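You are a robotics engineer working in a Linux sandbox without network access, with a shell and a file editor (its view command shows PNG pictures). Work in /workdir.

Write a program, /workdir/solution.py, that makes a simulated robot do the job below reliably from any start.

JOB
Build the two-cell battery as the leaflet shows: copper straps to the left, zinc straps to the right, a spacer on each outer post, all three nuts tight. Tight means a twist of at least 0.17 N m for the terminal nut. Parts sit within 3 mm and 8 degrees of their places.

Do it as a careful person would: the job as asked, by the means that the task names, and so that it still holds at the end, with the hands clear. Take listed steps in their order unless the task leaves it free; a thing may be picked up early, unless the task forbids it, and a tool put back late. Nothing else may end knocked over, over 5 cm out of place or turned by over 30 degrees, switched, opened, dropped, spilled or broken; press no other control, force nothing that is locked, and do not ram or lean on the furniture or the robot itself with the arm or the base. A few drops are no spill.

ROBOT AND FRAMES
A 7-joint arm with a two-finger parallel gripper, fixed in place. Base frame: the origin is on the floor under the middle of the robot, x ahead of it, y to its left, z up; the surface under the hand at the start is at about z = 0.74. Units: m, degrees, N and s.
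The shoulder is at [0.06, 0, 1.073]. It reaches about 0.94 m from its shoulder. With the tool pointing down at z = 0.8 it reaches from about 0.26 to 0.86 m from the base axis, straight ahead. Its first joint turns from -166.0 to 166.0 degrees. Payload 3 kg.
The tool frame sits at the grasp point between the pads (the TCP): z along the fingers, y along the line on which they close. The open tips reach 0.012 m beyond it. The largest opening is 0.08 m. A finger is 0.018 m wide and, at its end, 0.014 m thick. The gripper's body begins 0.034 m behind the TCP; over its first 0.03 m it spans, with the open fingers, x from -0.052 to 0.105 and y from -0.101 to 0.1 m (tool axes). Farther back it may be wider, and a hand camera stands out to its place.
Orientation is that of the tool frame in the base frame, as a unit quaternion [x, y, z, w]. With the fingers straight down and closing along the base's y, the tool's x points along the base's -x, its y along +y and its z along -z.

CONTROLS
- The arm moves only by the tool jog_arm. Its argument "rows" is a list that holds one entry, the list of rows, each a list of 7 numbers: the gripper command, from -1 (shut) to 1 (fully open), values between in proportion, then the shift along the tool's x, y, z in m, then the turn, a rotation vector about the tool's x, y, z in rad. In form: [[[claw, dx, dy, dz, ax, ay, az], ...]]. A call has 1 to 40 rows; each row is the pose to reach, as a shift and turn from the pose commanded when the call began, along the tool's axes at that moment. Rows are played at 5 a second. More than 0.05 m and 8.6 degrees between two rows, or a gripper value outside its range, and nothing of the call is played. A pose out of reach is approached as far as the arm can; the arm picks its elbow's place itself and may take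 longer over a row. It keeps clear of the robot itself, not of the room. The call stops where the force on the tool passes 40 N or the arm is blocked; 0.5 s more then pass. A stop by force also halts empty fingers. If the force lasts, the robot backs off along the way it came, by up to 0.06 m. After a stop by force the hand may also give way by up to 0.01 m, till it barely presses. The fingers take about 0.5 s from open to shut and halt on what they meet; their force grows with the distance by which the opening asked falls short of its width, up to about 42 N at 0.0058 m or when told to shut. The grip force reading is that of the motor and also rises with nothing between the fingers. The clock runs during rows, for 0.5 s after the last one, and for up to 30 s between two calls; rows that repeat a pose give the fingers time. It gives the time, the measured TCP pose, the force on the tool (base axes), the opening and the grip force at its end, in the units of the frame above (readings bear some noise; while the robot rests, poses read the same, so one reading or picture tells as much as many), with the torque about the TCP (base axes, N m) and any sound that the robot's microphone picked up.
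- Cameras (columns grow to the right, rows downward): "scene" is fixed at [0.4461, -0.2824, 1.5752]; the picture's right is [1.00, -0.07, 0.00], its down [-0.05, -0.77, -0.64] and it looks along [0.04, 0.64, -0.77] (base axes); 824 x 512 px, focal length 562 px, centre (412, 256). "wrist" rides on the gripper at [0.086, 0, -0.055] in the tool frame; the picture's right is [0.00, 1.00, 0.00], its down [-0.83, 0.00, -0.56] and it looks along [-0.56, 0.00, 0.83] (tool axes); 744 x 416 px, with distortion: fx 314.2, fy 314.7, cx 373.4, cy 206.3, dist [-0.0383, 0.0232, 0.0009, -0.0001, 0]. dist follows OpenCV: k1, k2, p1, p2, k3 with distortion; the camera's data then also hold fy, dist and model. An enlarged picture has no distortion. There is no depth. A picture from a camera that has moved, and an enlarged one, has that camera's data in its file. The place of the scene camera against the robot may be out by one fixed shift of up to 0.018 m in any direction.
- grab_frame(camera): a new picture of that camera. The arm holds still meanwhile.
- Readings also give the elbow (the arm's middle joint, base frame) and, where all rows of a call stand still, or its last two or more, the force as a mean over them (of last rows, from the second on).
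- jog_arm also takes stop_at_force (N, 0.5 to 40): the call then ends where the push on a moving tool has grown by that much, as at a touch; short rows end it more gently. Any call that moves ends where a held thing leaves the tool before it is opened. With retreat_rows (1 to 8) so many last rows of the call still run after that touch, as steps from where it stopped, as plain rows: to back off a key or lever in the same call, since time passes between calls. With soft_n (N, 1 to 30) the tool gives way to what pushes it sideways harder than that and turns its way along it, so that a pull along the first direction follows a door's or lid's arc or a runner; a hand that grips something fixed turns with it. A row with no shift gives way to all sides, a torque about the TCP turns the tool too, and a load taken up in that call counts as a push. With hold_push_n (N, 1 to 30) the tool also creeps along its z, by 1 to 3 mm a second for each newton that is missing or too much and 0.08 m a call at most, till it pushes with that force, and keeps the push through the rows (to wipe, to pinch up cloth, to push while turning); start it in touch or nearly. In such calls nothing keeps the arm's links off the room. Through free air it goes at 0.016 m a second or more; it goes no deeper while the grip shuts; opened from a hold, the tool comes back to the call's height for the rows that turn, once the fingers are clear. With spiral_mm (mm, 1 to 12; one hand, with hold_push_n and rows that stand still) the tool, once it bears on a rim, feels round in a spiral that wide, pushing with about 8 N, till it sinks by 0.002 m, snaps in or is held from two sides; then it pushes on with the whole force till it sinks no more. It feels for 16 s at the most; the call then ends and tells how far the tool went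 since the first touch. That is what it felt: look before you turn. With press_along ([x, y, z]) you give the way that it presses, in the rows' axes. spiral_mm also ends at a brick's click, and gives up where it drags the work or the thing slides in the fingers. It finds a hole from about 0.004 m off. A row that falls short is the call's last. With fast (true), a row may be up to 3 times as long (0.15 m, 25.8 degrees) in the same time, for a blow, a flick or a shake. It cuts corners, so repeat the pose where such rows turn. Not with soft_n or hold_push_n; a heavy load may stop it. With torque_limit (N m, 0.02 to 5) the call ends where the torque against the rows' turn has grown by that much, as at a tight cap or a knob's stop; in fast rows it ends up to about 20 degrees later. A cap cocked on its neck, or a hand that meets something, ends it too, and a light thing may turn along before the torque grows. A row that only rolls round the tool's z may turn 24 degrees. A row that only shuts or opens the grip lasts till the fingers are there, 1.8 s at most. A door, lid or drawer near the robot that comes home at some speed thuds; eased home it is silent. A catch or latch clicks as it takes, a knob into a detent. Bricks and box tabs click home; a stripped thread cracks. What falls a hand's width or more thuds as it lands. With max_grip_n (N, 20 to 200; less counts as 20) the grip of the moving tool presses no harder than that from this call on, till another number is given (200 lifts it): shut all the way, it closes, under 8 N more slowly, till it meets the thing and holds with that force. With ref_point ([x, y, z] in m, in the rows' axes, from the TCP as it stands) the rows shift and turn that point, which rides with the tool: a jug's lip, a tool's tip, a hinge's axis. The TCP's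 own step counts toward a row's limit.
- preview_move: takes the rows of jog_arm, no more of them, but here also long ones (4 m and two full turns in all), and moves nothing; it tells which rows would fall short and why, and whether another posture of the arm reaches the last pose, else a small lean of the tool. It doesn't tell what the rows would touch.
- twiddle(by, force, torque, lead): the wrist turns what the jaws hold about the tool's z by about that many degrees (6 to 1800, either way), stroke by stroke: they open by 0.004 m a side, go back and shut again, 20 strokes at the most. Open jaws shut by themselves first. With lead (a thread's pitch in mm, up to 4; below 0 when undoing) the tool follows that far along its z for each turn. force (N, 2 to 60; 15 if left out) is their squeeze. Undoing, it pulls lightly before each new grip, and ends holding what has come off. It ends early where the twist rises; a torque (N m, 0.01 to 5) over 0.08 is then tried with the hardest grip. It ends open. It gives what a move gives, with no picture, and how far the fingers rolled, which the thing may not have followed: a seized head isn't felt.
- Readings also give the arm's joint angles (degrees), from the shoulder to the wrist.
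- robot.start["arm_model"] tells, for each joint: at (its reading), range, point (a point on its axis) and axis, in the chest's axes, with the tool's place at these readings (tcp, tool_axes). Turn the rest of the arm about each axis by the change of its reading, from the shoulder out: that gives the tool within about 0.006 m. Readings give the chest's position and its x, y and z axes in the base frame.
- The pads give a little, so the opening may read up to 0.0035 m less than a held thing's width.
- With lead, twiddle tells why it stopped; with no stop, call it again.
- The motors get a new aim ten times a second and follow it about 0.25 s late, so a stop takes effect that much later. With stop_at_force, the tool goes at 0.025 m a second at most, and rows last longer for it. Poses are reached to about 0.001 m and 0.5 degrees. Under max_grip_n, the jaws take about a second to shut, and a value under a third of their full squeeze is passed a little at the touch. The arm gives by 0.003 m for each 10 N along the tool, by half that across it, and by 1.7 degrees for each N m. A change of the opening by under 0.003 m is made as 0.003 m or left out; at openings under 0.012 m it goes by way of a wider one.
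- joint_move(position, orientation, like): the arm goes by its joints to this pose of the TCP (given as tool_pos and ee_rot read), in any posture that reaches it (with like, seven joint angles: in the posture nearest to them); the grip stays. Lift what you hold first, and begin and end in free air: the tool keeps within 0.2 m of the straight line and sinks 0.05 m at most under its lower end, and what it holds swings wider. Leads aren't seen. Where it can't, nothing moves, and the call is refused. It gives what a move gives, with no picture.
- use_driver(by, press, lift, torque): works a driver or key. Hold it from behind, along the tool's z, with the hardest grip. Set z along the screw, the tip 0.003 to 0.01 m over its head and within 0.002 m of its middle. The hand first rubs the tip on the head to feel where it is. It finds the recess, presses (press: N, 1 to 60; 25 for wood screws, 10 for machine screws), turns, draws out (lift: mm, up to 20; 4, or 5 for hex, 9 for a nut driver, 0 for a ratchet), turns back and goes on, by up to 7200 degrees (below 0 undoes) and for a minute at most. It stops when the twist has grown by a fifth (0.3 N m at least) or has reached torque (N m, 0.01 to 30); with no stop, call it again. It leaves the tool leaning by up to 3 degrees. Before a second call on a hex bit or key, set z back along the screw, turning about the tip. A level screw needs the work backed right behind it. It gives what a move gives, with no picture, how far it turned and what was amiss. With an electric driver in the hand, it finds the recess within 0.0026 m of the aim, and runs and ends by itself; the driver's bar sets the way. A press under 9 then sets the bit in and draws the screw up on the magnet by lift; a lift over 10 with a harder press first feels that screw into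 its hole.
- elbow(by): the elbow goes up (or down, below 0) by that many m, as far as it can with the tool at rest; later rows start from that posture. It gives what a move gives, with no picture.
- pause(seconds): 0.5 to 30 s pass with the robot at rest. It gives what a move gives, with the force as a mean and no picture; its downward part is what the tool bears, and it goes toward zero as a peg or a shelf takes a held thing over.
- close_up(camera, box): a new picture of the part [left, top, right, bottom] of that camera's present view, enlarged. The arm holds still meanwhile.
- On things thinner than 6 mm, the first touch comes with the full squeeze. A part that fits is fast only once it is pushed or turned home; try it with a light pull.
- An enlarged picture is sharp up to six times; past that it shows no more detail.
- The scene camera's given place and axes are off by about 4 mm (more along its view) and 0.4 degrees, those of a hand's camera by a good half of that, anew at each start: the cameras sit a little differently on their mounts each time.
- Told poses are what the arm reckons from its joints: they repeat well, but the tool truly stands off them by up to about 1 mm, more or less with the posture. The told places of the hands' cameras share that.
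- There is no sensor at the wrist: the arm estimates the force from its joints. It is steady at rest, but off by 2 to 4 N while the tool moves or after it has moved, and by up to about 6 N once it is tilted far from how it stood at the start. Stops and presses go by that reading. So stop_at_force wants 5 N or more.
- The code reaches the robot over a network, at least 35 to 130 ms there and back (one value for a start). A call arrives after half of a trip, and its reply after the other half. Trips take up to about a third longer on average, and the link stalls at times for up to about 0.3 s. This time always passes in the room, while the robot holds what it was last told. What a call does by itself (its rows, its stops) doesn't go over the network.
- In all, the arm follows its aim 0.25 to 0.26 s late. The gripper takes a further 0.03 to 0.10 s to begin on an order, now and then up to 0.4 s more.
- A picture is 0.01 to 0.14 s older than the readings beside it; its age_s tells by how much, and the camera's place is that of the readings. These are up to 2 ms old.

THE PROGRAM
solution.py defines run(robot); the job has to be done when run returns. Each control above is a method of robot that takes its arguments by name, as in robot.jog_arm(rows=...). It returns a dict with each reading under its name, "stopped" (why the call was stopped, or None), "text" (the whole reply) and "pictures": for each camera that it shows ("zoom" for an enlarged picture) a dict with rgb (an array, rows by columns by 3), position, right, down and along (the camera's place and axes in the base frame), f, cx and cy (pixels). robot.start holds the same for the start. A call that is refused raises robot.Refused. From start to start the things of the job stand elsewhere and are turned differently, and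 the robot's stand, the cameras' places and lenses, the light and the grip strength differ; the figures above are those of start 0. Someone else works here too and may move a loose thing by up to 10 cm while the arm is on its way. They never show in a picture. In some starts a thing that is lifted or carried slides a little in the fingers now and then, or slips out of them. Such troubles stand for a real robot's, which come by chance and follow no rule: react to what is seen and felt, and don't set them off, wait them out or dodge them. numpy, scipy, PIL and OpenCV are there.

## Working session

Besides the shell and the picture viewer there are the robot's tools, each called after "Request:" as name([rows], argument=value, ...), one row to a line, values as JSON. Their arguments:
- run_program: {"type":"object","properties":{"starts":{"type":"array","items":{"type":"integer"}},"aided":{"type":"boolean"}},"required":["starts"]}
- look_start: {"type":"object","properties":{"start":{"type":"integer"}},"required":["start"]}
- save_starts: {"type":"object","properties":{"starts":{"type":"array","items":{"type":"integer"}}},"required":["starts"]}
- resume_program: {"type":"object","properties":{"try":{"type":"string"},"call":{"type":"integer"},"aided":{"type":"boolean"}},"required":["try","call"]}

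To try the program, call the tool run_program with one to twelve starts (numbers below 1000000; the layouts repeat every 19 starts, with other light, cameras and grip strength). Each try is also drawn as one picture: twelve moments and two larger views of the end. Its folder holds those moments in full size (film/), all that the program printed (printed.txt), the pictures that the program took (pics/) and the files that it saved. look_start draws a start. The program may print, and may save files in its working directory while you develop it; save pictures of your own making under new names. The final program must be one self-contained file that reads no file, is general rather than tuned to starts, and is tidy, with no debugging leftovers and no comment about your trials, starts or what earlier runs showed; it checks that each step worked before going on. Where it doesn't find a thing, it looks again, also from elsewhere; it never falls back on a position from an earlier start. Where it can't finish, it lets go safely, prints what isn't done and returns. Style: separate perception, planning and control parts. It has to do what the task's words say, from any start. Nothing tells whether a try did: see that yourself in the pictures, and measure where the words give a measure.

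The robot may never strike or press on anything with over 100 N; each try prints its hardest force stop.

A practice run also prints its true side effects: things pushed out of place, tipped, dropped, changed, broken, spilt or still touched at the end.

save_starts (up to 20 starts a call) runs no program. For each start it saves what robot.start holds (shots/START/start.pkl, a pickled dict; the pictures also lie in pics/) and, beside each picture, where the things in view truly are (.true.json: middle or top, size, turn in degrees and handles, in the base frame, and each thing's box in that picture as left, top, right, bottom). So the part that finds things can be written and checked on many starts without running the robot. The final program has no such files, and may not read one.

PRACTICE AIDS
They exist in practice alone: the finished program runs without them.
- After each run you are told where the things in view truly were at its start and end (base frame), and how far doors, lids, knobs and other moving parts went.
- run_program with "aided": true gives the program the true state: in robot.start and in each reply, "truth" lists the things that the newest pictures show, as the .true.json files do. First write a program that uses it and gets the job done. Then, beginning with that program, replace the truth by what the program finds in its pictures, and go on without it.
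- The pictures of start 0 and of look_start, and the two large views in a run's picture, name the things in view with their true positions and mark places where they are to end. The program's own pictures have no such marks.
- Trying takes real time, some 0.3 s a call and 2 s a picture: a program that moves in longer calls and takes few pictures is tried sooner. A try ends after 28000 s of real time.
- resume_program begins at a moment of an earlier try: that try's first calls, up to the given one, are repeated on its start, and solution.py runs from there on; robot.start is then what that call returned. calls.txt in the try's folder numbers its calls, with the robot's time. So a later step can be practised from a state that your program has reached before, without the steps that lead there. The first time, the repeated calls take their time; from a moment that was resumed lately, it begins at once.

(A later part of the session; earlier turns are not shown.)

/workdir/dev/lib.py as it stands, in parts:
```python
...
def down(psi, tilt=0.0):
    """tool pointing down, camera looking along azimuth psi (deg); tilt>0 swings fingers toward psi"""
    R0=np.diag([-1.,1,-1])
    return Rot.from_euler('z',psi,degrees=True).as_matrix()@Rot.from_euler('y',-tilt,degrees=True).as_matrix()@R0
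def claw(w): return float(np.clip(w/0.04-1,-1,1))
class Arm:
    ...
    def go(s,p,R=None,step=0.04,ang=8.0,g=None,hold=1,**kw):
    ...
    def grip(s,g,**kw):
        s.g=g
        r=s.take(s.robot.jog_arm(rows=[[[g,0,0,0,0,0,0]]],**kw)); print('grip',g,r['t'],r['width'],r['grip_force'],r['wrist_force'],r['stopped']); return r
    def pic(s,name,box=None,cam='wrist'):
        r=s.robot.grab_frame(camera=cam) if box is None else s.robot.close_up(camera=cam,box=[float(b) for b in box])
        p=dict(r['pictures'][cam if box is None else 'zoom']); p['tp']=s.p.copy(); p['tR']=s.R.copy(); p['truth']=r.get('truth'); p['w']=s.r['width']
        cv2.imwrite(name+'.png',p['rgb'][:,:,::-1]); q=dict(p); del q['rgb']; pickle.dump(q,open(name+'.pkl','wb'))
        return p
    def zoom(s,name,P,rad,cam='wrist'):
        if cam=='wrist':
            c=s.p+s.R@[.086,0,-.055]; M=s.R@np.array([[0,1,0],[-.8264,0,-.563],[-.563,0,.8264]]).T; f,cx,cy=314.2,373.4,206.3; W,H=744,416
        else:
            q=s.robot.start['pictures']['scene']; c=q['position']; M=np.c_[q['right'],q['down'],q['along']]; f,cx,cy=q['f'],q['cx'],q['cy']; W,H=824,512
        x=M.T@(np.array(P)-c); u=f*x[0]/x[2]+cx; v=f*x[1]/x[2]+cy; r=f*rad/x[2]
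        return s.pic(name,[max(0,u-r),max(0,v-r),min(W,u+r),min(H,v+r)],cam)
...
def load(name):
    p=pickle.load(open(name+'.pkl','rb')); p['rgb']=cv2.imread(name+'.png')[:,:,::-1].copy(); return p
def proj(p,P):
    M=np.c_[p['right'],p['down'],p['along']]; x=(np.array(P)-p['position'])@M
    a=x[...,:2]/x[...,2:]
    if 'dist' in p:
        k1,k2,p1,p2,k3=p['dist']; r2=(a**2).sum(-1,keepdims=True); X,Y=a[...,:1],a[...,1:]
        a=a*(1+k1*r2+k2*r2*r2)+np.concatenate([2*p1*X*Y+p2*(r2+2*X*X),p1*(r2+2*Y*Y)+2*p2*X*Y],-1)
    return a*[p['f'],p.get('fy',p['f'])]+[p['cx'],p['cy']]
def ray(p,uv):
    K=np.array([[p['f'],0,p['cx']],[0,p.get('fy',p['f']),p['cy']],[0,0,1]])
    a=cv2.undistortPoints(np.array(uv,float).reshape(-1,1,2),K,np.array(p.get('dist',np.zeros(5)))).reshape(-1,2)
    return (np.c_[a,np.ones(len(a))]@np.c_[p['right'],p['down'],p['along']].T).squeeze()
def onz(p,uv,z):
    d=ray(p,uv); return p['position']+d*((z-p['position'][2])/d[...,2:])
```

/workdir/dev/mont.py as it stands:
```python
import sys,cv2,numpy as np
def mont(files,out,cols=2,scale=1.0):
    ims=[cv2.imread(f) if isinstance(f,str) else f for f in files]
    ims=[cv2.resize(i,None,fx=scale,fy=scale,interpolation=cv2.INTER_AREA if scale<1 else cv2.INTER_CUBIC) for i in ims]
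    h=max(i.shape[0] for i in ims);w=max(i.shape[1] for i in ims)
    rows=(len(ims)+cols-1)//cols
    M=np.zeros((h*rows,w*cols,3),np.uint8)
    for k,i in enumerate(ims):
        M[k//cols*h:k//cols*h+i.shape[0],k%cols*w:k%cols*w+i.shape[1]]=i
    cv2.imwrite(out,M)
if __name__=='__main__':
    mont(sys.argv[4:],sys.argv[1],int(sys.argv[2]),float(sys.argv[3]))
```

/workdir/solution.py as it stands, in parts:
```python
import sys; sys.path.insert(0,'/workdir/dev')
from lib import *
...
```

View /tmp/a.png

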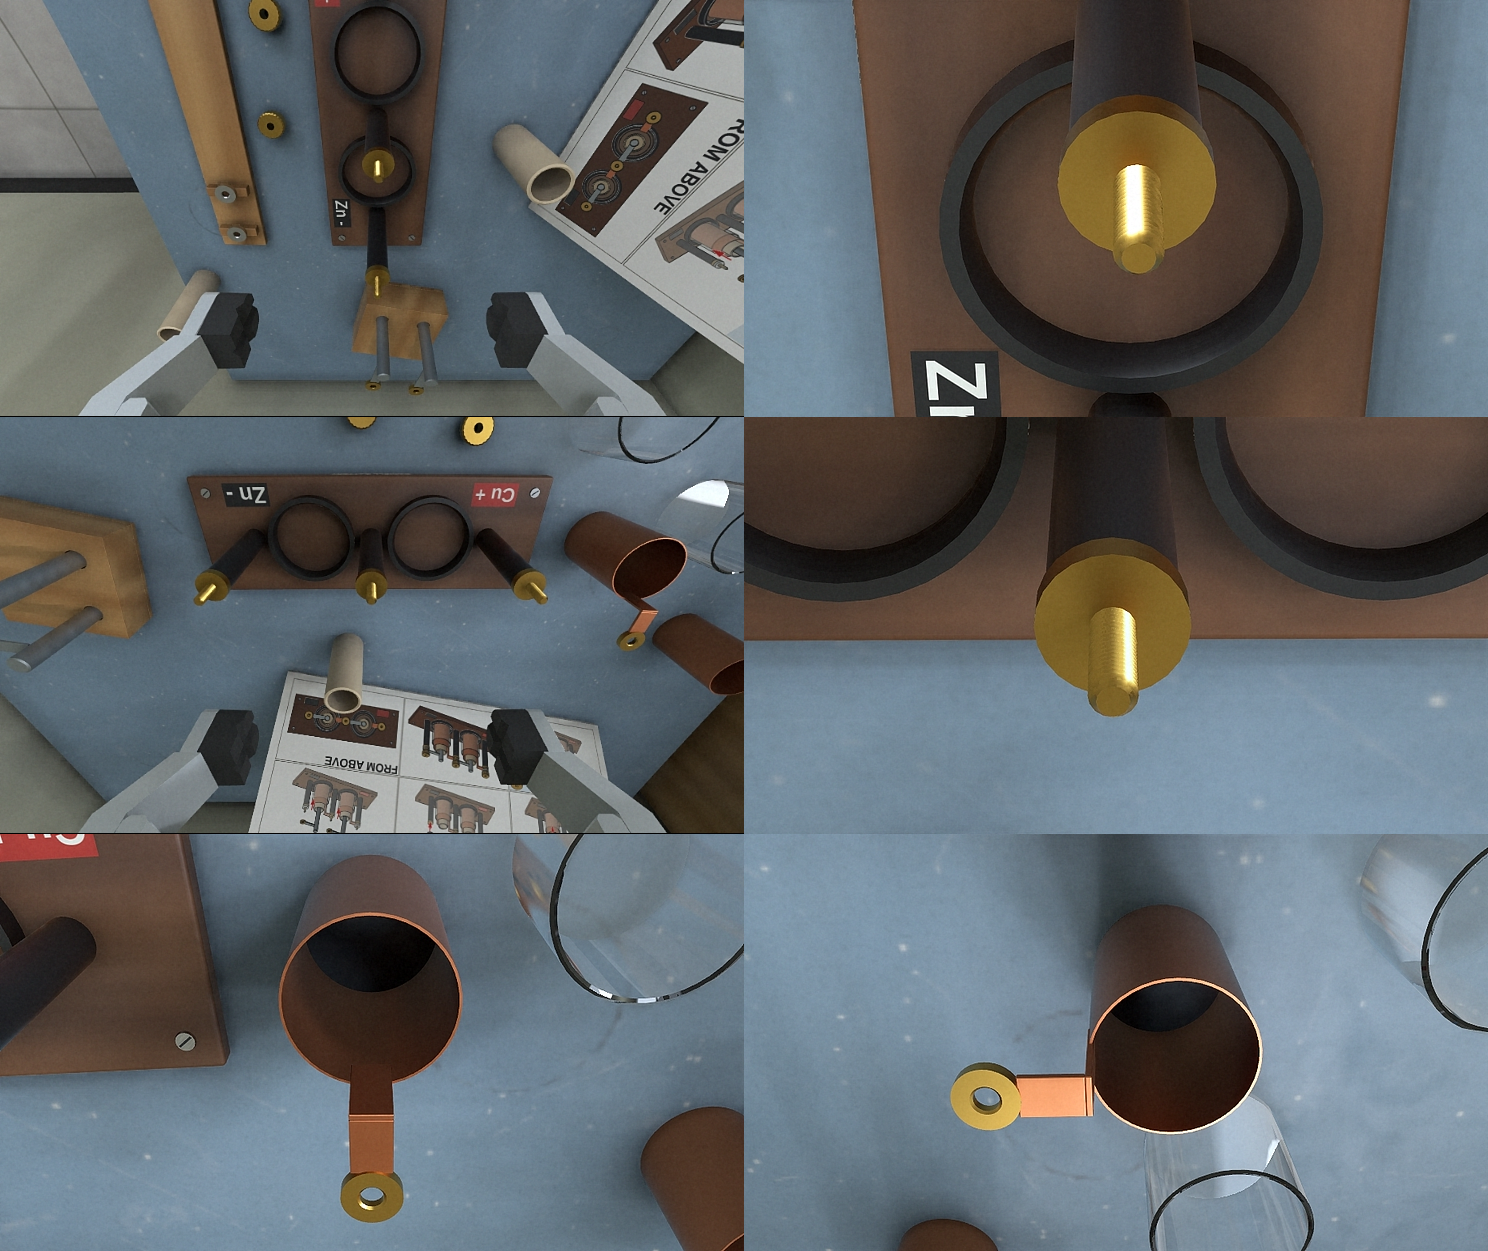

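View /tmp/b.png

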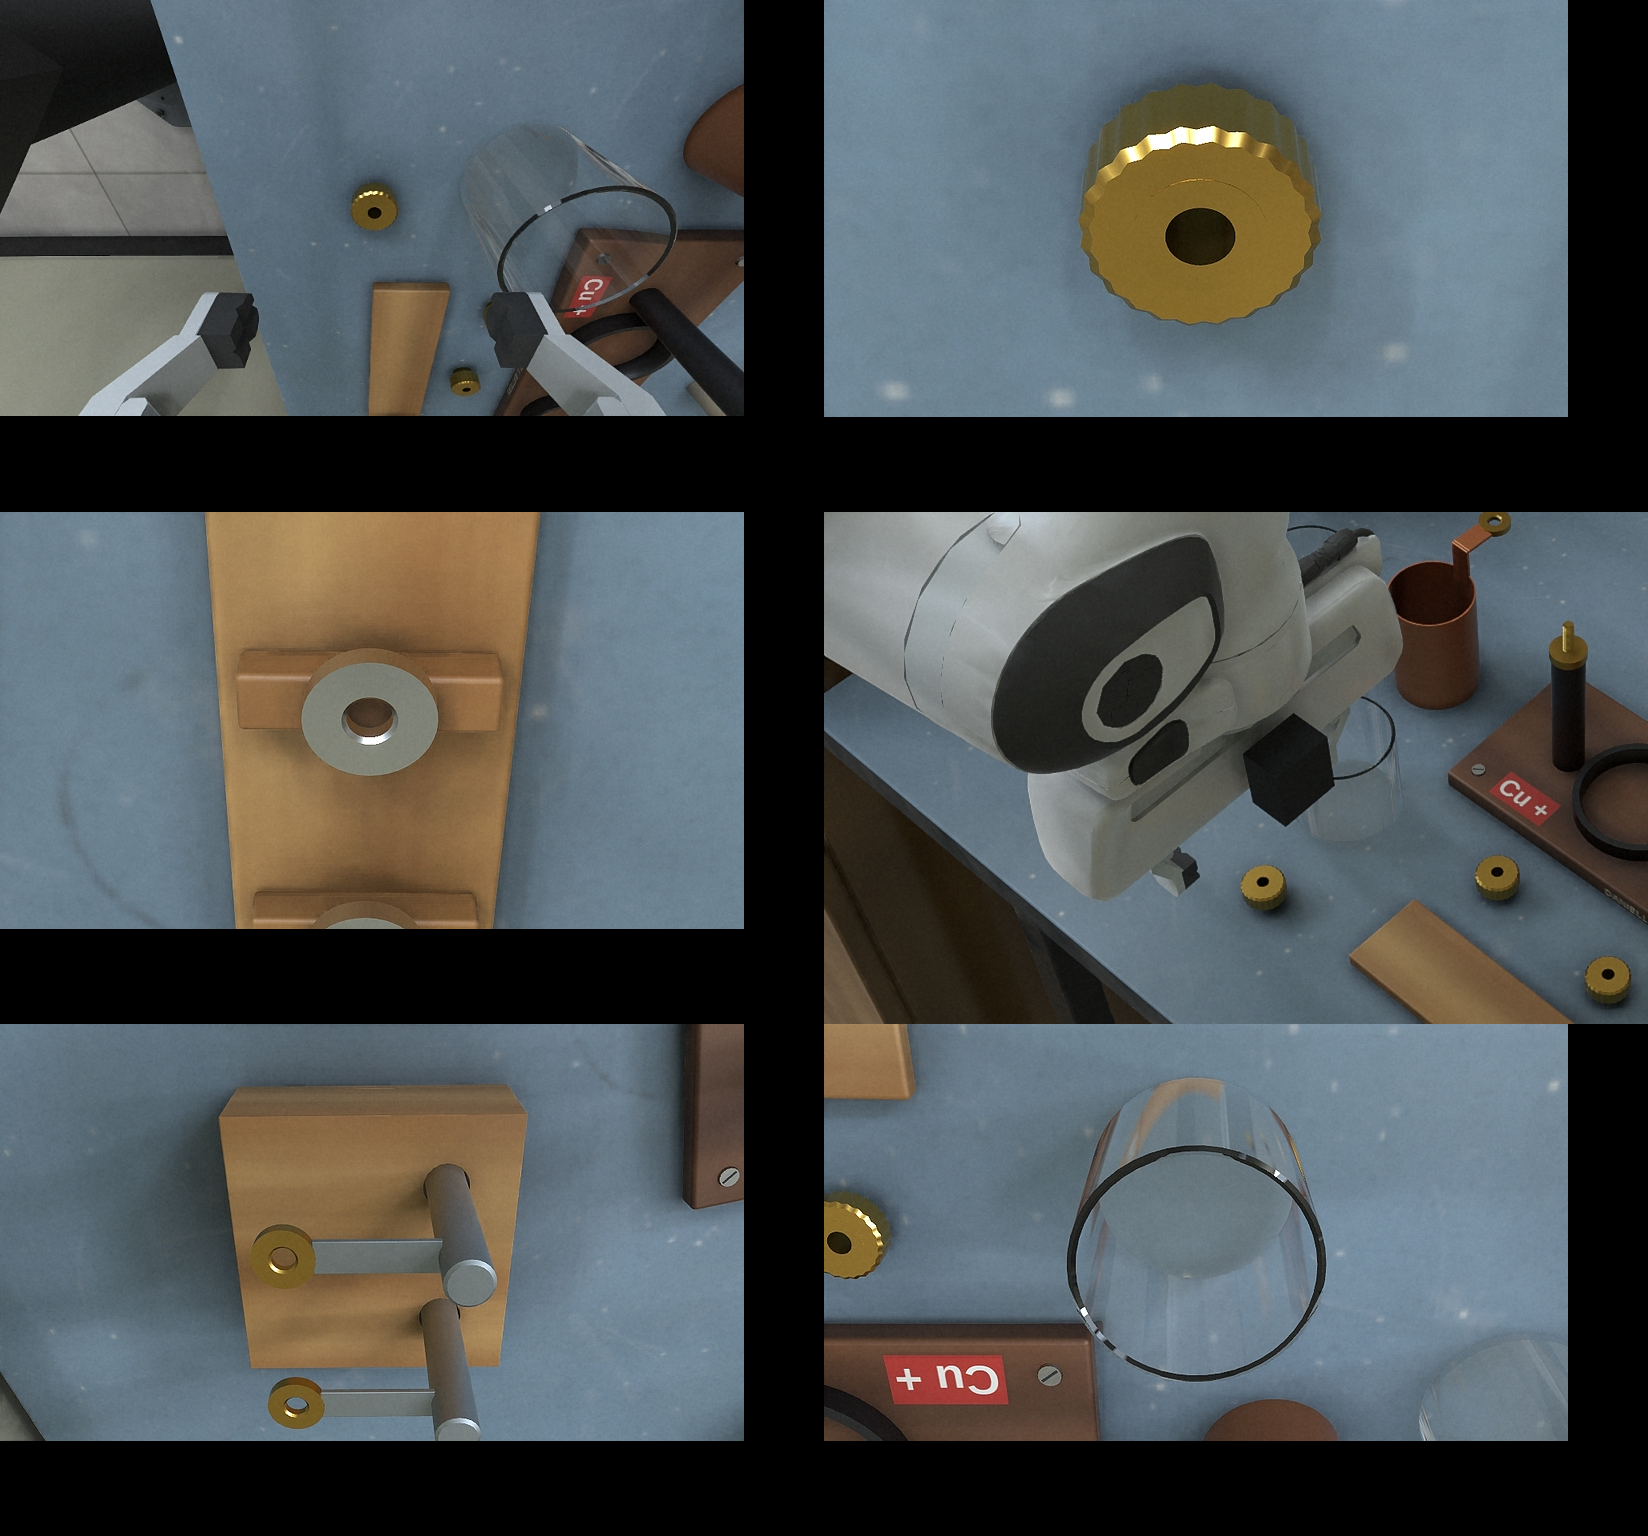

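```bash
cd /workdir; cat > dev/geo.py <<'E'
import sys; sys.path.insert(0,'/workdir/dev')
from lib import *
from scipy.optimize import least_squares
from scipy.ndimage import map_coordinates, gaussian_filter1d
def corr(p,x):
    q=dict(p); M=np.c_[p['right'],p['down'],p['along']]
    q['position']=p['position']+M@x[:3]; M=M@Rot.from_rotvec(x[3:6]).as_matrix()
    q['right'],q['down'],q['along']=M.T; return q
def circ(c,r,n=72):
    t=np.arange(n)*2*np.pi/n; d=np.c_[np.cos(t),np.sin(t),0*t]; return np.array(c)+r*d,d
def edges(p,P,D,reach,ch,sign):
    uv=proj(p,P); T=np.cross([0,0,1],D); t=proj(p,P+1e-4*T)-uv; o=proj(p,P+1e-4*D)-uv
    n=np.c_[t[:,1],-t[:,0]]; n/=np.linalg.norm(n,axis=1)[:,None]; n*=np.sign((n*o).sum(1))[:,None]
    s=np.arange(-reach-3,reach+3.01,.5); Q=uv[:,None]+n[:,None]*s[None,:,None]
    v=map_coordinates(ch,[Q[...,1]-.5,Q[...,0]-.5],order=1,cval=np.nan)
    g=gaussian_filter1d(v,2,axis=1,order=1)*sign; g=np.nan_to_num(g,nan=-1)[:,6:-6]; s=s[6:-6]
    k=np.clip(g.argmax(1),1,len(s)-2); i=np.arange(len(k)); a,b,c=g[i,k-1],g[i,k],g[i,k+1]
    d=s[k]+.25*(a-c)/np.minimum(a-2*b+c,-1e-9)
    ok=(b>=a)&(b>=c)&(b>0)&np.isfinite(v).all(1)
    return uv+n*d[:,None],n,b*ok
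E
cat > /tmp/m1.py <<'E'
import sys; sys.path.insert(0,'/workdir/dev')
from geo import *
import os; os.chdir('/workdir/runs/004_start0')
V=[load(f'b{k}{s}') for k in range(5) for s in 'm']
# manual seed: flange centres and stud tops
from mont import mont
ims=[]
for p in V:
    f=p['rgb'].astype(np.float32); y=(f[...,0]+f[...,1])/2-f[...,2]; m=((y>45)&(f[...,1]>0.7*f[...,0])).astype(np.uint8)
    m=cv2.morphologyEx(m,cv2.MORPH_CLOSE,np.ones((9,9)))
    n,l,st,ce=cv2.connectedComponentsWithStats(m); k=1+st[1:,4].argmax(); x,y0,w,h,_=st[k]
    print(st[k],p['f'],p['cx'],p['cy'],onz(p,(x+w/2,y0+w/2*0.88),0.84), w/p['f']*np.dot(onz(p,(x+w/2,y0+w/2*.88),0.84)-p['position'],p['along']))
E
python3 /tmp/m1.py
```

```text
[  313   111   160   163 17291] 1537.6 369.3 387.9 [0.56423606 0.30921703 0.84      ] 0.020115893726948025
[  307   127   159   166 17299] 1533.2 372.5 397.2 [0.5650085  0.31006415 0.84      ] 0.02014367326688462
[  290   137   158   162 18027] 1534.7 378.7 390.0 [0.56535663 0.31146393 0.84      ] 0.020042277829913104
[  271   131   159   164 18541] 1548.0 366.7 387.4 [0.56446001 0.31265957 0.84      ] 0.02009336466059334
[  264   114   160   164 18700] 1536.2 373.5 392.3 [0.56308462 0.31254045 0.84      ] 0.02008742135812725
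```

```bash
cd /workdir; cat > /tmp/m2.py <<'E'
import sys; sys.path.insert(0,'/workdir/dev')
from geo import *
import os; os.chdir('/workdir/runs/004_start0')
from mont import mont
def chans(p):
    f=cv2.GaussianBlur(p['rgb'].astype(np.float32),(0,0),.8); R,G,B=f[...,0],f[...,1],f[...,2]; S=R+G+B+15
    return dict(y=(G-B)/S*300,r=(R-B)/S*300,l=np.log(S)*50)
names='cx cy cz rx ry rz X Y yaw zf rf pitch zr rin rout'.split()
x0=np.array([0,0,0,0,0,0,.5635,.311,np.radians(-42.5),.84,.01,.1,.762,.0315,.0355])
V=[(load(f'b{k}{s}'),s) for k in range(5) for s in 'mlr']+[(load(f'b{k}'),'w') for k in range(5)]
V=[(p,s,chans(p)) for p,s in V if p['f']>320 or s=='w']
def model(x,j):
    u=np.array([np.cos(x[8]),np.sin(x[8]),0]); C=np.array([x[6],x[7],0])
    if j<3: return circ(C+u*x[11]*(j-1)+[0,0,x[9]],x[10])
    k=(j-3)%2
    return circ(C+u*x[11]*(k-.5)+[0,0,x[12]],x[13] if j<5 else x[14])
x=x0.copy()
for reach in (.003,.002,.001,.0006,.0004):
    obs=[]
    for p,s,ch in V:
        q=corr(p,x)
        for j in range(7):
            P,D=model(x,j); dep=(P.mean(0)-q['position'])@q['along']
            if dep<0.02: continue
            to=q['position']-P; to[:,2]=0; facing=(to*D).sum(1)/np.linalg.norm(to,axis=1)
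            sel=facing<-0.15 if (j<3 or j>=5) else facing>0.15
            e,n,w=edges(q,P,D,max(1.5,reach*p['f']/dep),ch['y' if j<3 else 'r'],1 if j>=5 else -1)
            sel&=w>1.0
            if sel.sum()>4: obs.append((p,j,sel,e[sel],n[sel],dep/p['f']))
    def res(x):
        return np.concatenate([((proj(corr(p,x),model(x,j)[0][sel])-e)*n).sum(1)*sc*1e3 for p,j,sel,e,n,sc in obs]+[[x[2]*1e4,x[1]*10,x[0]*10]])
    r=least_squares(res,x,loss='cauchy',f_scale=reach*300,x_scale=1e-3); x=r.x
    print(len(r.fun),np.median(abs(r.fun)),dict(zip(names,np.round(x,5).tolist())))
np.save('/tmp/cal0.npy',x)
for p,s,ch in V:
    rr=[((proj(corr(p,x),model(x,j)[0][sel])-e)*n).sum(1)*sc*1e3 for p2,j,sel,e,n,sc in obs if p2 is p]
    if rr: print(s,np.round(np.median(abs(np.concatenate(rr))),3),end=' ')
ims=[]
for p,s,ch in V[:2]+V[4:6]:
    im=p['rgb'][:,:,::-1].copy()
    for j in range(7):
        for u,v in proj(corr(p,x),model(x,j)[0]): 
            if abs(u)<1e4 and abs(v)<1e4: cv2.circle(im,(int(u),int(v)),1,(0,255,0),-1)
    ims.append(im)
mont(ims,'/tmp/a.png',2)
E
python3 /tmp/m2.py
```

```text
1352 0.22744909239810174 {'cx': 0.0004, 'cy': -0.00739, 'cz': 0.0, 'rx': -0.0019, 'ry': 0.0028, 'rz': -0.00189, 'X': 0.56367, 'Y': 0.31083, 'yaw': -0.77811, 'zf': 0.82823, 'rf': 0.01054, 'pitch': 0.10345, 'zr': 0.74711, 'rin': 0.03309, 'rout': 0.03706}
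1697 0.16759174752709008 {'cx': -0.00357, 'cy': -0.00269, 'cz': 0.0, 'rx': 0.0023, 'ry': 0.02705, 'rz': -0.03517, 'X': 0.56358, 'Y': 0.31094, 'yaw': -0.74054, 'zf': 0.83722, 'rf': 0.01014, 'pitch': 0.10022, 'zr': 0.75694, 'rin': 0.0321, 'rout': 0.03612}
1661 0.12815098714577117 {'cx': -0.00322, 'cy': -0.0034, 'cz': 0.0, 'rx': 0.00322, 'ry': 0.02465, 'rz': -0.03161, 'X': 0.56363, 'Y': 0.31096, 'yaw': -0.74483, 'zf': 0.83515, 'rf': 0.01019, 'pitch': 0.10112, 'zr': 0.75406, 'rin': 0.03237, 'rout': 0.03643}
1625 0.1185130981795782 {'cx': -0.00295, 'cy': -0.00358, 'cz': 0.0, 'rx': 0.00342, 'ry': 0.02297, 'rz': -0.02918, 'X': 0.56365, 'Y': 0.31095, 'yaw': -0.74779, 'zf': 0.83462, 'rf': 0.0102, 'pitch': 0.10135, 'zr': 0.75336, 'rin': 0.03245, 'rout': 0.0365}
1593 0.11372153217738165 {'cx': -0.00323, 'cy': -0.00329, 'cz': 0.0, 'rx': 0.00353, 'ry': 0.0248, 'rz': -0.03181, 'X': 0.56364, 'Y': 0.31096, 'yaw': -0.74462, 'zf': 0.83517, 'rf': 0.01016, 'pitch': 0.10111, 'zr': 0.75407, 'rin': 0.03238, 'rout': 0.03642}
m 0.062 l 0.061 r 0.03 m 0.085 l 0.067 r 0.132 m 0.09 l 0.051 r 0.051 m 0.072 l 0.119 r 0.053 m 0.069 r 0.035 w 0.163 w 0.188 w 0.235 w 0.225 w 0.17 
```

View /tmp/a.png

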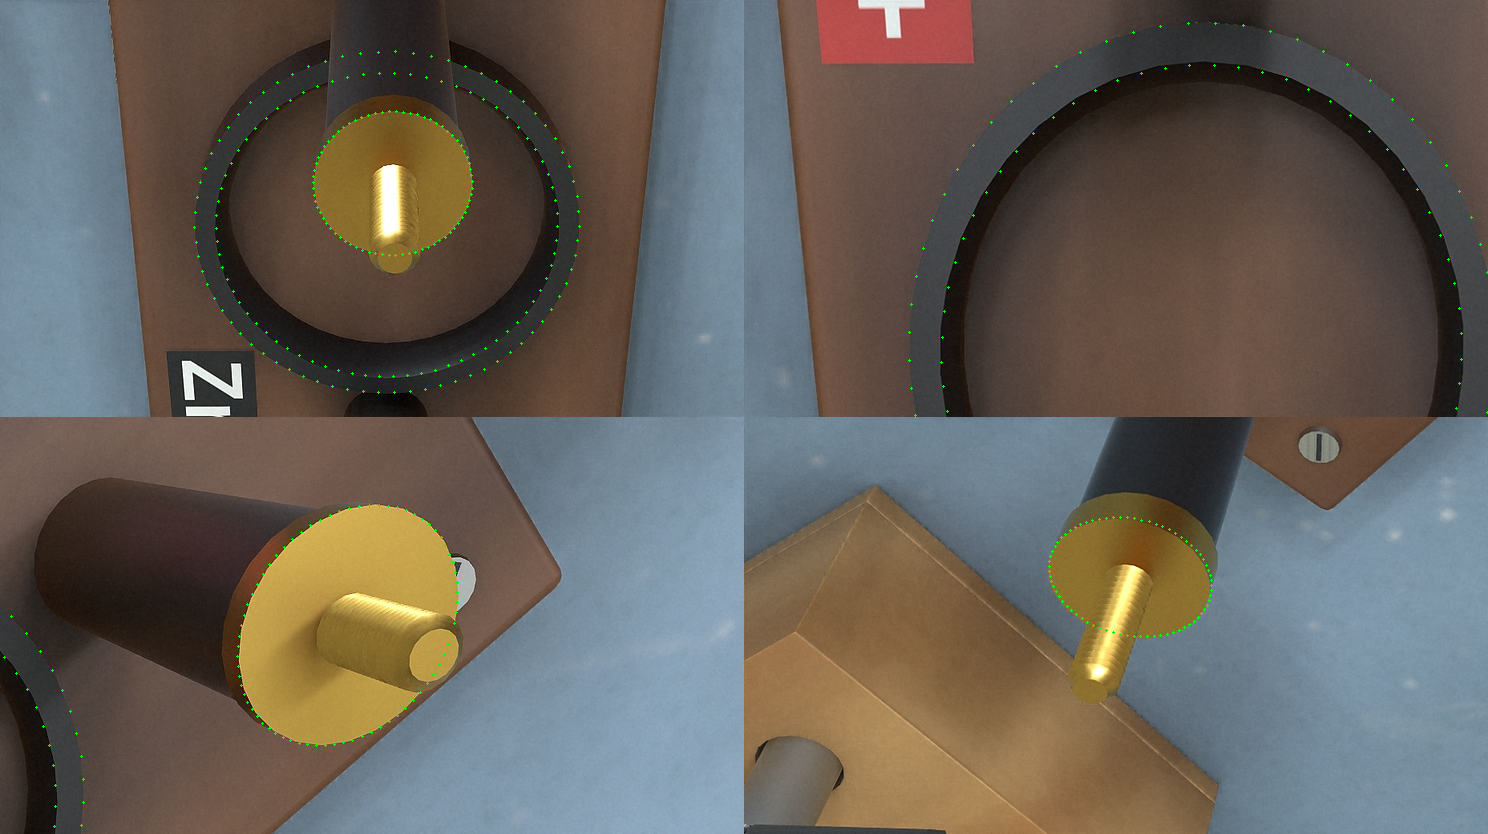

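```bash
cd /workdir; cat > /tmp/m3.py <<'E'
import sys; sys.path.insert(0,'/workdir/dev')
from geo import *
import os; os.chdir('/workdir/runs/004_start0')
def tri(obs):
    A=np.zeros((3,3));b=np.zeros(3)
    for p,uv in obs:
        d=ray(p,uv); d/=np.linalg.norm(d); M=np.eye(3)-np.outer(d,d); A+=M; b+=M@p['position']
    return np.linalg.solve(A,b)
x=np.load('/tmp/cal0.npy')
# remove the unobservable turn about the tool axis
x=np.array([-0.0004,-0.0018,0,0.002,0.002,0]+list(x[6:]))
L=lambda n:corr(load(n),x)
def dia(p,a,b,z): 
    A,B=onz(p,a,z),onz(p,b,z); return np.round(np.linalg.norm(A-B)*1e3,2),np.round((A+B)/2,4)
p=L('sl0z'); o=834
print('lug',dia(p,(341,1197-o),(403,1197-o),.83),'hole',dia(p,(358,1196-o),(386,1196-o),.83))
for z in(.806,.808,.81,.812):print('rim',z,dia(p,(279,1000-o),(462,1000-o),z),dia(p,(371,912-o),(371,1086-o),z))
print('strap',dia(p,(349,1120-o),(394,1120-o),.828))
p=L('sl1z')
print('lug',dia(p,(950-744,1096-o),(1021-744,1096-o),.83),'hole',dia(p,(973-744,1098-o),(1002-744,1098-o),.83))
for z in(.806,.808,.81,.812):print('rim',z,dia(p,(1089-744,1056-o),(1263-744,1054-o),z),dia(p,(1176-744,977-o),(1176-744,1134-o),z))
p=L('nut0z'); print('nut',dia(p,(1080-824,230),(1321-824,230),.754),dia(p,(1165-824,236),(1235-824,236),.754))
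p=L('wa0z'); print('wash',dia(p,(302,719-512),(438,719-512),.76),dia(p,(342,720-512),(398,720-512),.76),'rib',dia(p,(238,700-512),(503,700-512),.756),dia(p,(260,674-512),(260,729-512),.756))
p=L('rod0z'); o=1024; print('rod',dia(p,(444,1283-o),(497,1283-o),.85),dia(p,(448,1283-o),(492,1283-o),.85))
for z in(.828,.83,.832,.834,.836):print('lug',z,dia(p,(251,1260-o),(316,1260-o),z),dia(p,(268,1258-o),(298,1258-o),z))
p=L('jar0z'); print('jar',dia(p,(1067-824,1263-o),(1327-824,1263-o),.798),dia(p,(1075-824,1263-o),(1319-824,1263-o),.798))
# stud height
p=L('b0m'); F=onz(p,(393,182),.839); 
for h in(.016,.018,.02,.022):print(h,proj(p,F+[0,0,h]),'want 395,257')
print('stud',dia(p,(369,240),(419,240),.855))
E
python3 /tmp/m3.py
cat > solution.py <<'E'
import sys; sys.path.insert(0,'/workdir/dev')
from lib import *
def run(robot):
    sys.stdout=open('log.txt','w')
    a=Arm(robot)
    N=np.array([.462,.337,.751])
    a.go([N[0],N[1],1.0],down(44))
    for k,psi in enumerate((-45,44,134)):
        a.go([N[0],N[1],.93],down(psi)); a.zoom(f'n{k}',N,0.02)
    a.zoom('ns',N,0.03,'scene')
    a.zoom('ns2',[.417,.237,.747],0.03,'scene')
    for k,psi in enumerate((134,-46)):
        d=np.array([np.cos(np.radians(psi)),np.sin(np.radians(psi)),0])
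        a.go(N-d*0.12+[0,0,.17],down(psi)); a.zoom(f'm{k}',N,0.02)
    sys.stdout.flush()
E
```

```text
lug (np.float64(17.12), array([0.4577, 0.4879, 0.83  ])) hole (np.float64(7.72), array([0.4574, 0.4876, 0.83  ]))
rim 0.806 (np.float64(48.67), array([0.4225, 0.4556, 0.806 ])) (np.float64(49.15), array([0.4236, 0.4568, 0.806 ]))
rim 0.808 (np.float64(48.09), array([0.4219, 0.4551, 0.808 ])) (np.float64(48.56), array([0.423 , 0.4562, 0.808 ]))
rim 0.81 (np.float64(47.51), array([0.4213, 0.4545, 0.81  ])) (np.float64(47.97), array([0.4224, 0.4557, 0.81  ]))
rim 0.812 (np.float64(46.92), array([0.4207, 0.454 , 0.812 ])) (np.float64(47.39), array([0.4217, 0.4551, 0.812 ]))
strap (np.float64(11.64), array([0.44  , 0.4718, 0.828 ]))
lug (np.float64(17.66), array([0.462 , 0.4881, 0.83  ])) hole (np.float64(7.23), array([0.4613, 0.4882, 0.83  ]))
rim 0.806 (np.float64(48.67), array([0.4244, 0.456 , 0.806 ])) (np.float64(49.41), array([0.423 , 0.4574, 0.806 ]))
rim 0.808 (np.float64(48.09), array([0.4252, 0.4554, 0.808 ])) (np.float64(48.82), array([0.4238, 0.4568, 0.808 ]))
rim 0.81 (np.float64(47.51), array([0.4261, 0.4548, 0.81  ])) (np.float64(48.23), array([0.4247, 0.4562, 0.81  ]))
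rim 0.812 (np.float64(46.93), array([0.4269, 0.4542, 0.812 ])) (np.float64(47.64), array([0.4255, 0.4555, 0.812 ]))
nut (np.float64(22.29), array([0.3263, 0.3118, 0.754 ])) (np.float64(6.49), array([0.3268, 0.3113, 0.754 ]))
wash (np.float64(19.33), array([0.5084, 0.1571, 0.76  ])) (np.float64(7.96), array([0.5085, 0.157 , 0.76  ])) rib (np.float64(38.41), array([0.508 , 0.1576, 0.756 ])) (np.float64(9.58), array([0.4968, 0.1461, 0.756 ]))
rod (np.float64(13.31), array([0.7353, 0.1451, 0.85  ])) (np.float64(11.05), array([0.7353, 0.145 , 0.85  ]))
lug 0.828 (np.float64(18.3), array([0.7657, 0.1055, 0.828 ])) (np.float64(8.43), array([0.7652, 0.1051, 0.828 ]))
lug 0.83 (np.float64(18.09), array([0.7647, 0.1052, 0.83  ])) (np.float64(8.33), array([0.7642, 0.1048, 0.83  ]))
lug 0.832 (np.float64(17.88), array([0.7636, 0.105 , 0.832 ])) (np.float64(8.24), array([0.7632, 0.1045, 0.832 ]))
lug 0.834 (np.float64(17.67), array([0.7626, 0.1047, 0.834 ])) (np.float64(8.14), array([0.7622, 0.1043, 0.834 ]))
lug 0.836 (np.float64(17.46), array([0.7616, 0.1044, 0.836 ])) (np.float64(8.05), array([0.7612, 0.104 , 0.836 ]))
jar (np.float64(57.55), array([0.3698, 0.366 , 0.798 ])) (np.float64(54.01), array([0.3698, 0.366 , 0.798 ]))
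0.016 [394.24149653 243.3679696 ] want 395,257
0.018 [394.41404135 251.67576088] want 395,257
0.02 [394.5898256 260.1395264] want 395,257
0.022 [394.76894137 268.76370028] want 395,257
stud (np.float64(5.84), array([0.5626, 0.3108, 0.855 ]))
```

Request:
run_program(starts=[9])

```text
start 9: the program ran to its end; ended at 20 s after 13 calls; force stops 0; side effects: none; picture: runs/005_start9/film.png
truly, at the start (base frame, m): battery jar middle [0.503, 0.553, 0.769], turned -166.0 degrees; copper sleeve middle [0.586, 0.475, 0.785], turned -58.0 degrees; porous pot middle [0.641, 0.228, 0.781], turned -177.0 degrees; zinc rod middle [0.779, 0.255, 0.797], turned -45.0 degrees; spacer washer middle [0.551, 0.197, 0.758], turned -43.0 degrees; battery jar middle [0.198, 0.487, 0.769], turned -159.0 degrees; copper sleeve middle [0.305, 0.615, 0.785], turned -57.0 degrees; porous pot middle [0.653, 0.394, 0.781], turned 144.0 degrees; zinc rod middle [0.816, 0.292, 0.797], turned -45.0 degrees; spacer washer middle [0.588, 0.163, 0.758], turned -43.0 degrees; terminal nut middle [0.462, 0.337, 0.751], turned 134.0 degrees; terminal nut middle [0.475, 0.266, 0.755], turned -43.0 degrees; terminal nut middle [0.417, 0.237, 0.747], turned -37.0 degrees; parts board middle [0.514, 0.231, 0.748], turned -43.0 degrees
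truly, at the end (base frame, m): battery jar middle [0.503, 0.553, 0.769], turned -166.0 degrees; copper sleeve middle [0.586, 0.475, 0.785], turned -58.0 degrees; porous pot middle [0.641, 0.228, 0.781], turned -177.0 degrees; zinc rod middle [0.779, 0.255, 0.797], turned -45.0 degrees; spacer washer middle [0.551, 0.197, 0.758], turned -43.0 degrees; battery jar middle [0.198, 0.487, 0.769], turned -159.0 degrees; copper sleeve middle [0.305, 0.615, 0.785], turned -57.0 degrees; zinc rod middle [0.816, 0.292, 0.797], turned -45.0 degrees; spacer washer middle [0.588, 0.163, 0.758], turned -43.0 degrees; terminal nut middle [0.462, 0.337, 0.751], turned 134.0 degrees; terminal nut middle [0.475, 0.266, 0.755], turned -43.0 degrees; terminal nut middle [0.417, 0.237, 0.747], turned -37.0 degrees; parts board middle [0.514, 0.231, 0.748], turned -43.0 degrees; 20 g calibration weight middle [0.163, 0.799, 0.916], turned -45.0 degrees
```

```bash
cd /workdir/runs/005_start9; python3 ../../dev/mont.py /tmp/a.png 3 0.7 n0.png n1.png n2.png ns.png ns2.png m0.png m1.png
```

```text
(no output)
```

View /tmp/a.png

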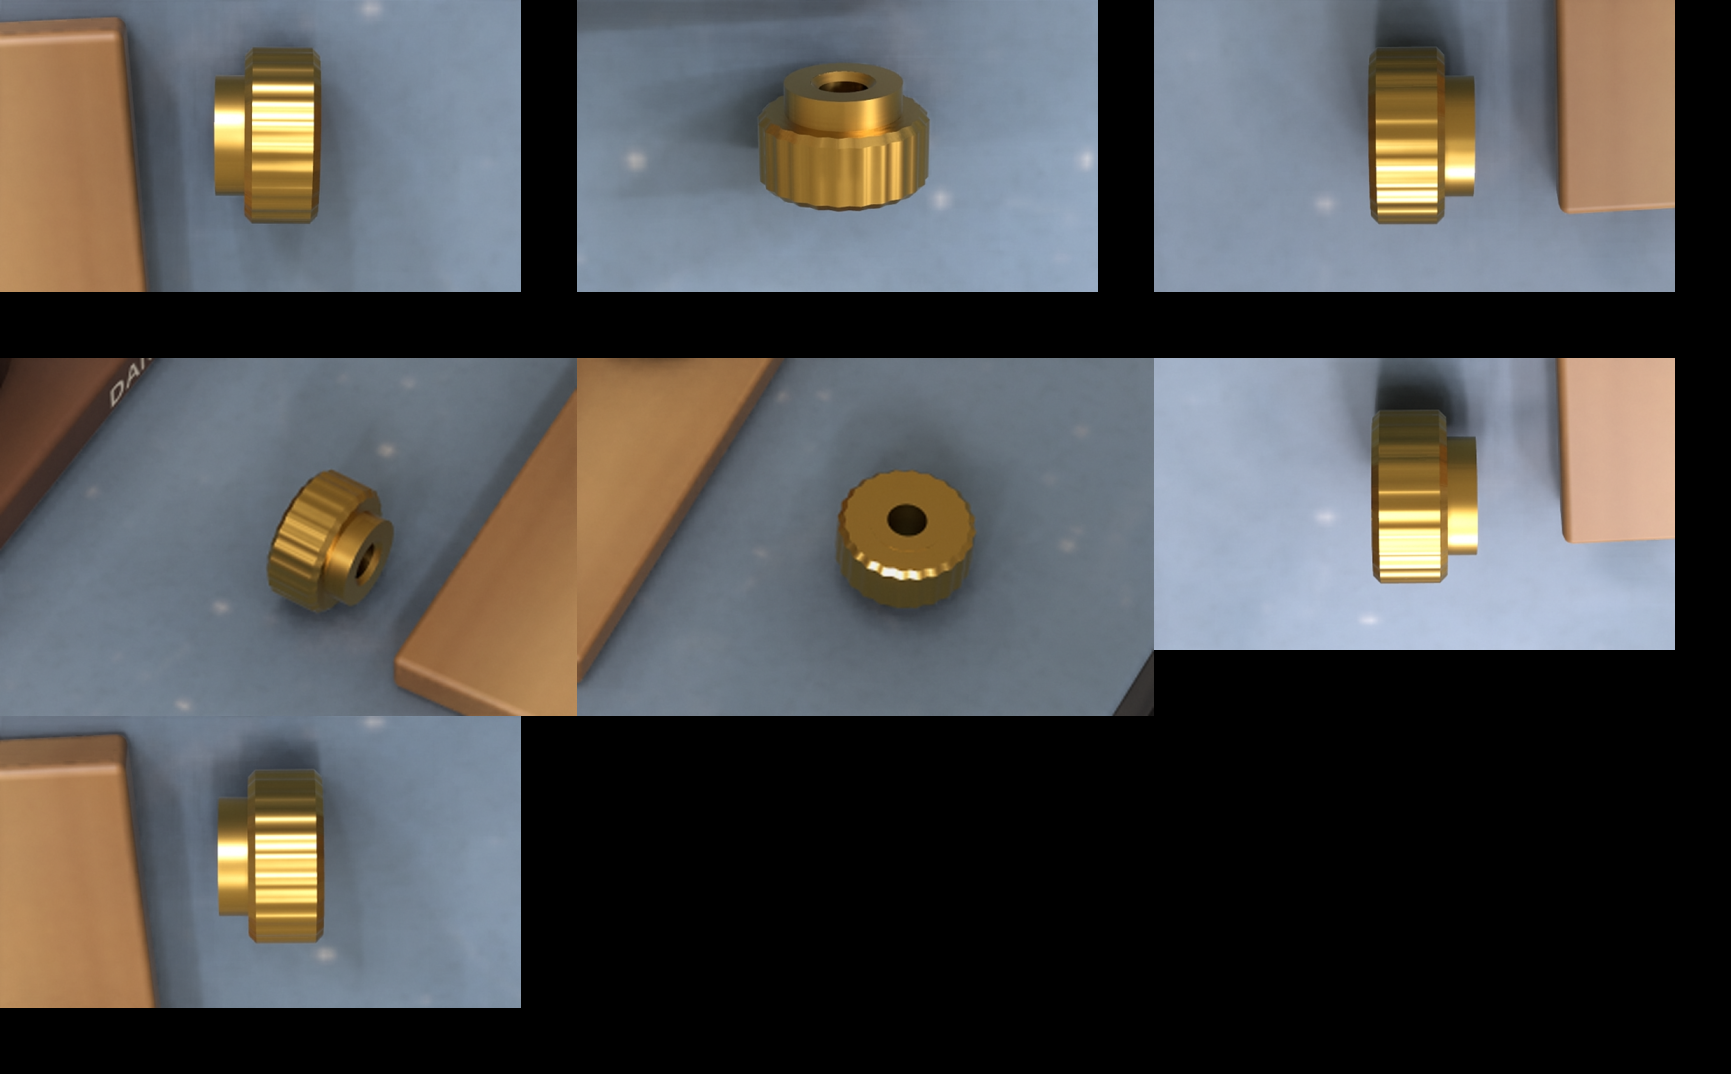

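```bash
cd /workdir
cat > solution.py <<'E'
import sys; sys.path.insert(0,'/workdir/dev')
from lib import *
def D(a): return np.array([np.cos(np.radians(a)),np.sin(np.radians(a)),0])
Z=np.array([0,0,1.])
def at(p,z): return np.array([p[0],p[1],z])
def run(robot):
    sys.stdout=open('log.txt','w',buffering=1)
    a=Arm(robot); T=robot.start['truth']
    C=np.array([.56364,.31096,0]); Y=-45; u=D(Y)
    get=lambda n:[t for t in T if t['name']==n]
    def fine(p,R=None):
        for i in range(3):
            a.go(p,R)
            if np.linalg.norm(a.p-p)<.0003: break
    def turn(p,psi):
        cur=np.degrees(np.arctan2(-a.R[1,0],-a.R[0,0])); 
        if cur<-100: cur+=360
        if abs(psi-cur)>150: a.go((a.p+p)/2,down((psi+cur)/2))
        a.go(p,down(psi))
    def pick(name,P,psi,w,top,up,force):
        a.g=claw(w); turn(at(P,max(up,a.p[2])),psi); a.go(P+Z*.05,down(psi)); a.pic(name+'_pre'); fine(P+Z*.02,down(psi)); a.go(P,down(psi),stop_at_force=8)
        a.grip(-1,max_grip_n=force); a.go(at(P,up),down(psi),step=.02); a.pic(name+'_held',[150,150,600,416])
    def place(name,P,psi,h,w):
        turn(at(P,a.p[2]),psi); fine(P+Z*h,down(psi)); a.pic(name+'_over'); a.go(P-Z*.002,down(psi),step=.005,stop_at_force=6); a.pic(name+'_in')
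        a.zoom(name+'_sc',P,.08,'scene')
        a.grip(claw(w)); a.go(at(P,.96),down(psi)); print([t for t in a.pic(name+'_after')['truth'] if np.linalg.norm(np.array(t['centre'])[:2]-P[:2])<.04])
    for k,t in enumerate(get('battery jar')):
        pick(f'jar{k}',at(t['centre'],.798),45 if k==0 else 45,.08,.798,.94,20)
        place(f'jar{k}',at(C+u*(k-.5)*.1,.810),Y,.015,.075)
    for k,t in enumerate(get('copper sleeve')):
        P=at(np.array(t['centre'])+.01725*D(t['yaw']),.809); psi=t['yaw']
        if psi<-80: psi+=360
        pick(f'sl{k}',P,psi,.07,.81,.96,20)
        place(f'sl{k}',at(C+u*(k-.5)*.1,.825),Y,.025,.062)
    for k,t in enumerate(get('porous pot')):
        pick(f'pot{k}',at(t['centre'],.824),45,.055,.822,.97,20)
        place(f'pot{k}',at(C+u*(k-.5)*.1,.840),Y,.02,.045)
    for k,t in enumerate(get('spacer washer')):
        pick(f'wa{k}',at(t['centre'],.7665),44,.034,.76,.9,20)
        place(f'wa{k}',at(C+u*(k-.5)*.2,(.850,.846)[k]+.0065+.004),45,.02,.03)
    for k,t in enumerate(get('zinc rod')):
        P=at(np.array(t['centre'])-.026*D(t['yaw']),.844)
        pick(f'rod{k}',P,t['yaw']+180,.032,.85,.99,20)
        place(f'rod{k}',at(C+u*(k-.5)*.1,.859),Y+180,.025,.025)
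    t=get('terminal nut')[0]
    pick('nut',at(t['centre'],.7555),45,.04,.754,.91,20)
    turn(at(C,.91),45); fine(at(C,.861+.0155+.004),down(45)); a.pic('nut_over',[250,200,500,416])
E
```

```text
(no output)
```

Request:
run_program(starts=[0], aided=true)

```text
start 0: the program ran to its end; ended at 263 s after 225 calls; force stops 0; side effects: cell nut is still touched; picture: runs/006_start0/film.png
truly, at the start (base frame, m): battery jar middle [0.373, 0.368, 0.769], turned 110.0 degrees; copper sleeve middle [0.436, 0.468, 0.785], turned -138.0 degrees; porous pot middle [0.671, 0.38, 0.781], turned -132.0 degrees; zinc rod middle [0.751, 0.125, 0.797], turned -58.0 degrees; spacer washer middle [0.511, 0.155, 0.758], turned -46.0 degrees; battery jar middle [0.354, 0.496, 0.769], turned -52.0 degrees; copper sleeve middle [0.387, 0.617, 0.785], turned 36.0 degrees; porous pot middle [0.56, 0.009, 0.781], turned 111.0 degrees; zinc rod middle [0.795, 0.153, 0.797], turned -58.0 degrees; spacer washer middle [0.545, 0.119, 0.758], turned -46.0 degrees; terminal nut middle [0.451, 0.307, 0.747], turned 159.0 degrees; terminal nut middle [0.329, 0.309, 0.747], turned 9.0 degrees; terminal nut middle [0.503, 0.24, 0.747], turned 42.0 degrees; parts board middle [0.476, 0.191, 0.748], turned -46.0 degrees
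truly, at the end (base frame, m): battery jar middle [0.529, 0.345, 0.781], turned 23.0 degrees; copper sleeve middle [0.517, 0.357, 0.801], turned -45.0 degrees; porous pot middle [0.532, 0.343, 0.797], turned 136.0 degrees; zinc rod middle [0.56, 0.325, 0.812], turned -33.0 degrees; spacer washer middle [0.494, 0.38, 0.848], turned -56.0 degrees; battery jar middle [0.599, 0.275, 0.781], turned -147.0 degrees; copper sleeve middle [0.587, 0.288, 0.801], turned -45.0 degrees; porous pot middle [0.601, 0.274, 0.797], turned 28.0 degrees; zinc rod middle [0.798, 0.13, 0.767], turned -70.0 degrees; spacer washer middle [0.635, 0.24, 0.844], turned -53.0 degrees; terminal nut middle [0.563, 0.31, 0.872], turned 159.0 degrees; terminal nut middle [0.329, 0.309, 0.747], turned 9.0 degrees; terminal nut middle [0.503, 0.24, 0.747], turned 42.0 degrees; parts board middle [0.476, 0.191, 0.748], turned -46.0 degrees; rod block middle [0.772, 0.14, 0.76], turned -57.0 degrees; leaflet middle [0.721, 0.584, 0.873], turned -59.0 degrees
truly, parts that move: lab balance side door slides from 0 (shut) to 108 (open) mm: 0 at the start, 0 to 0 on the way, 0 at the end
```

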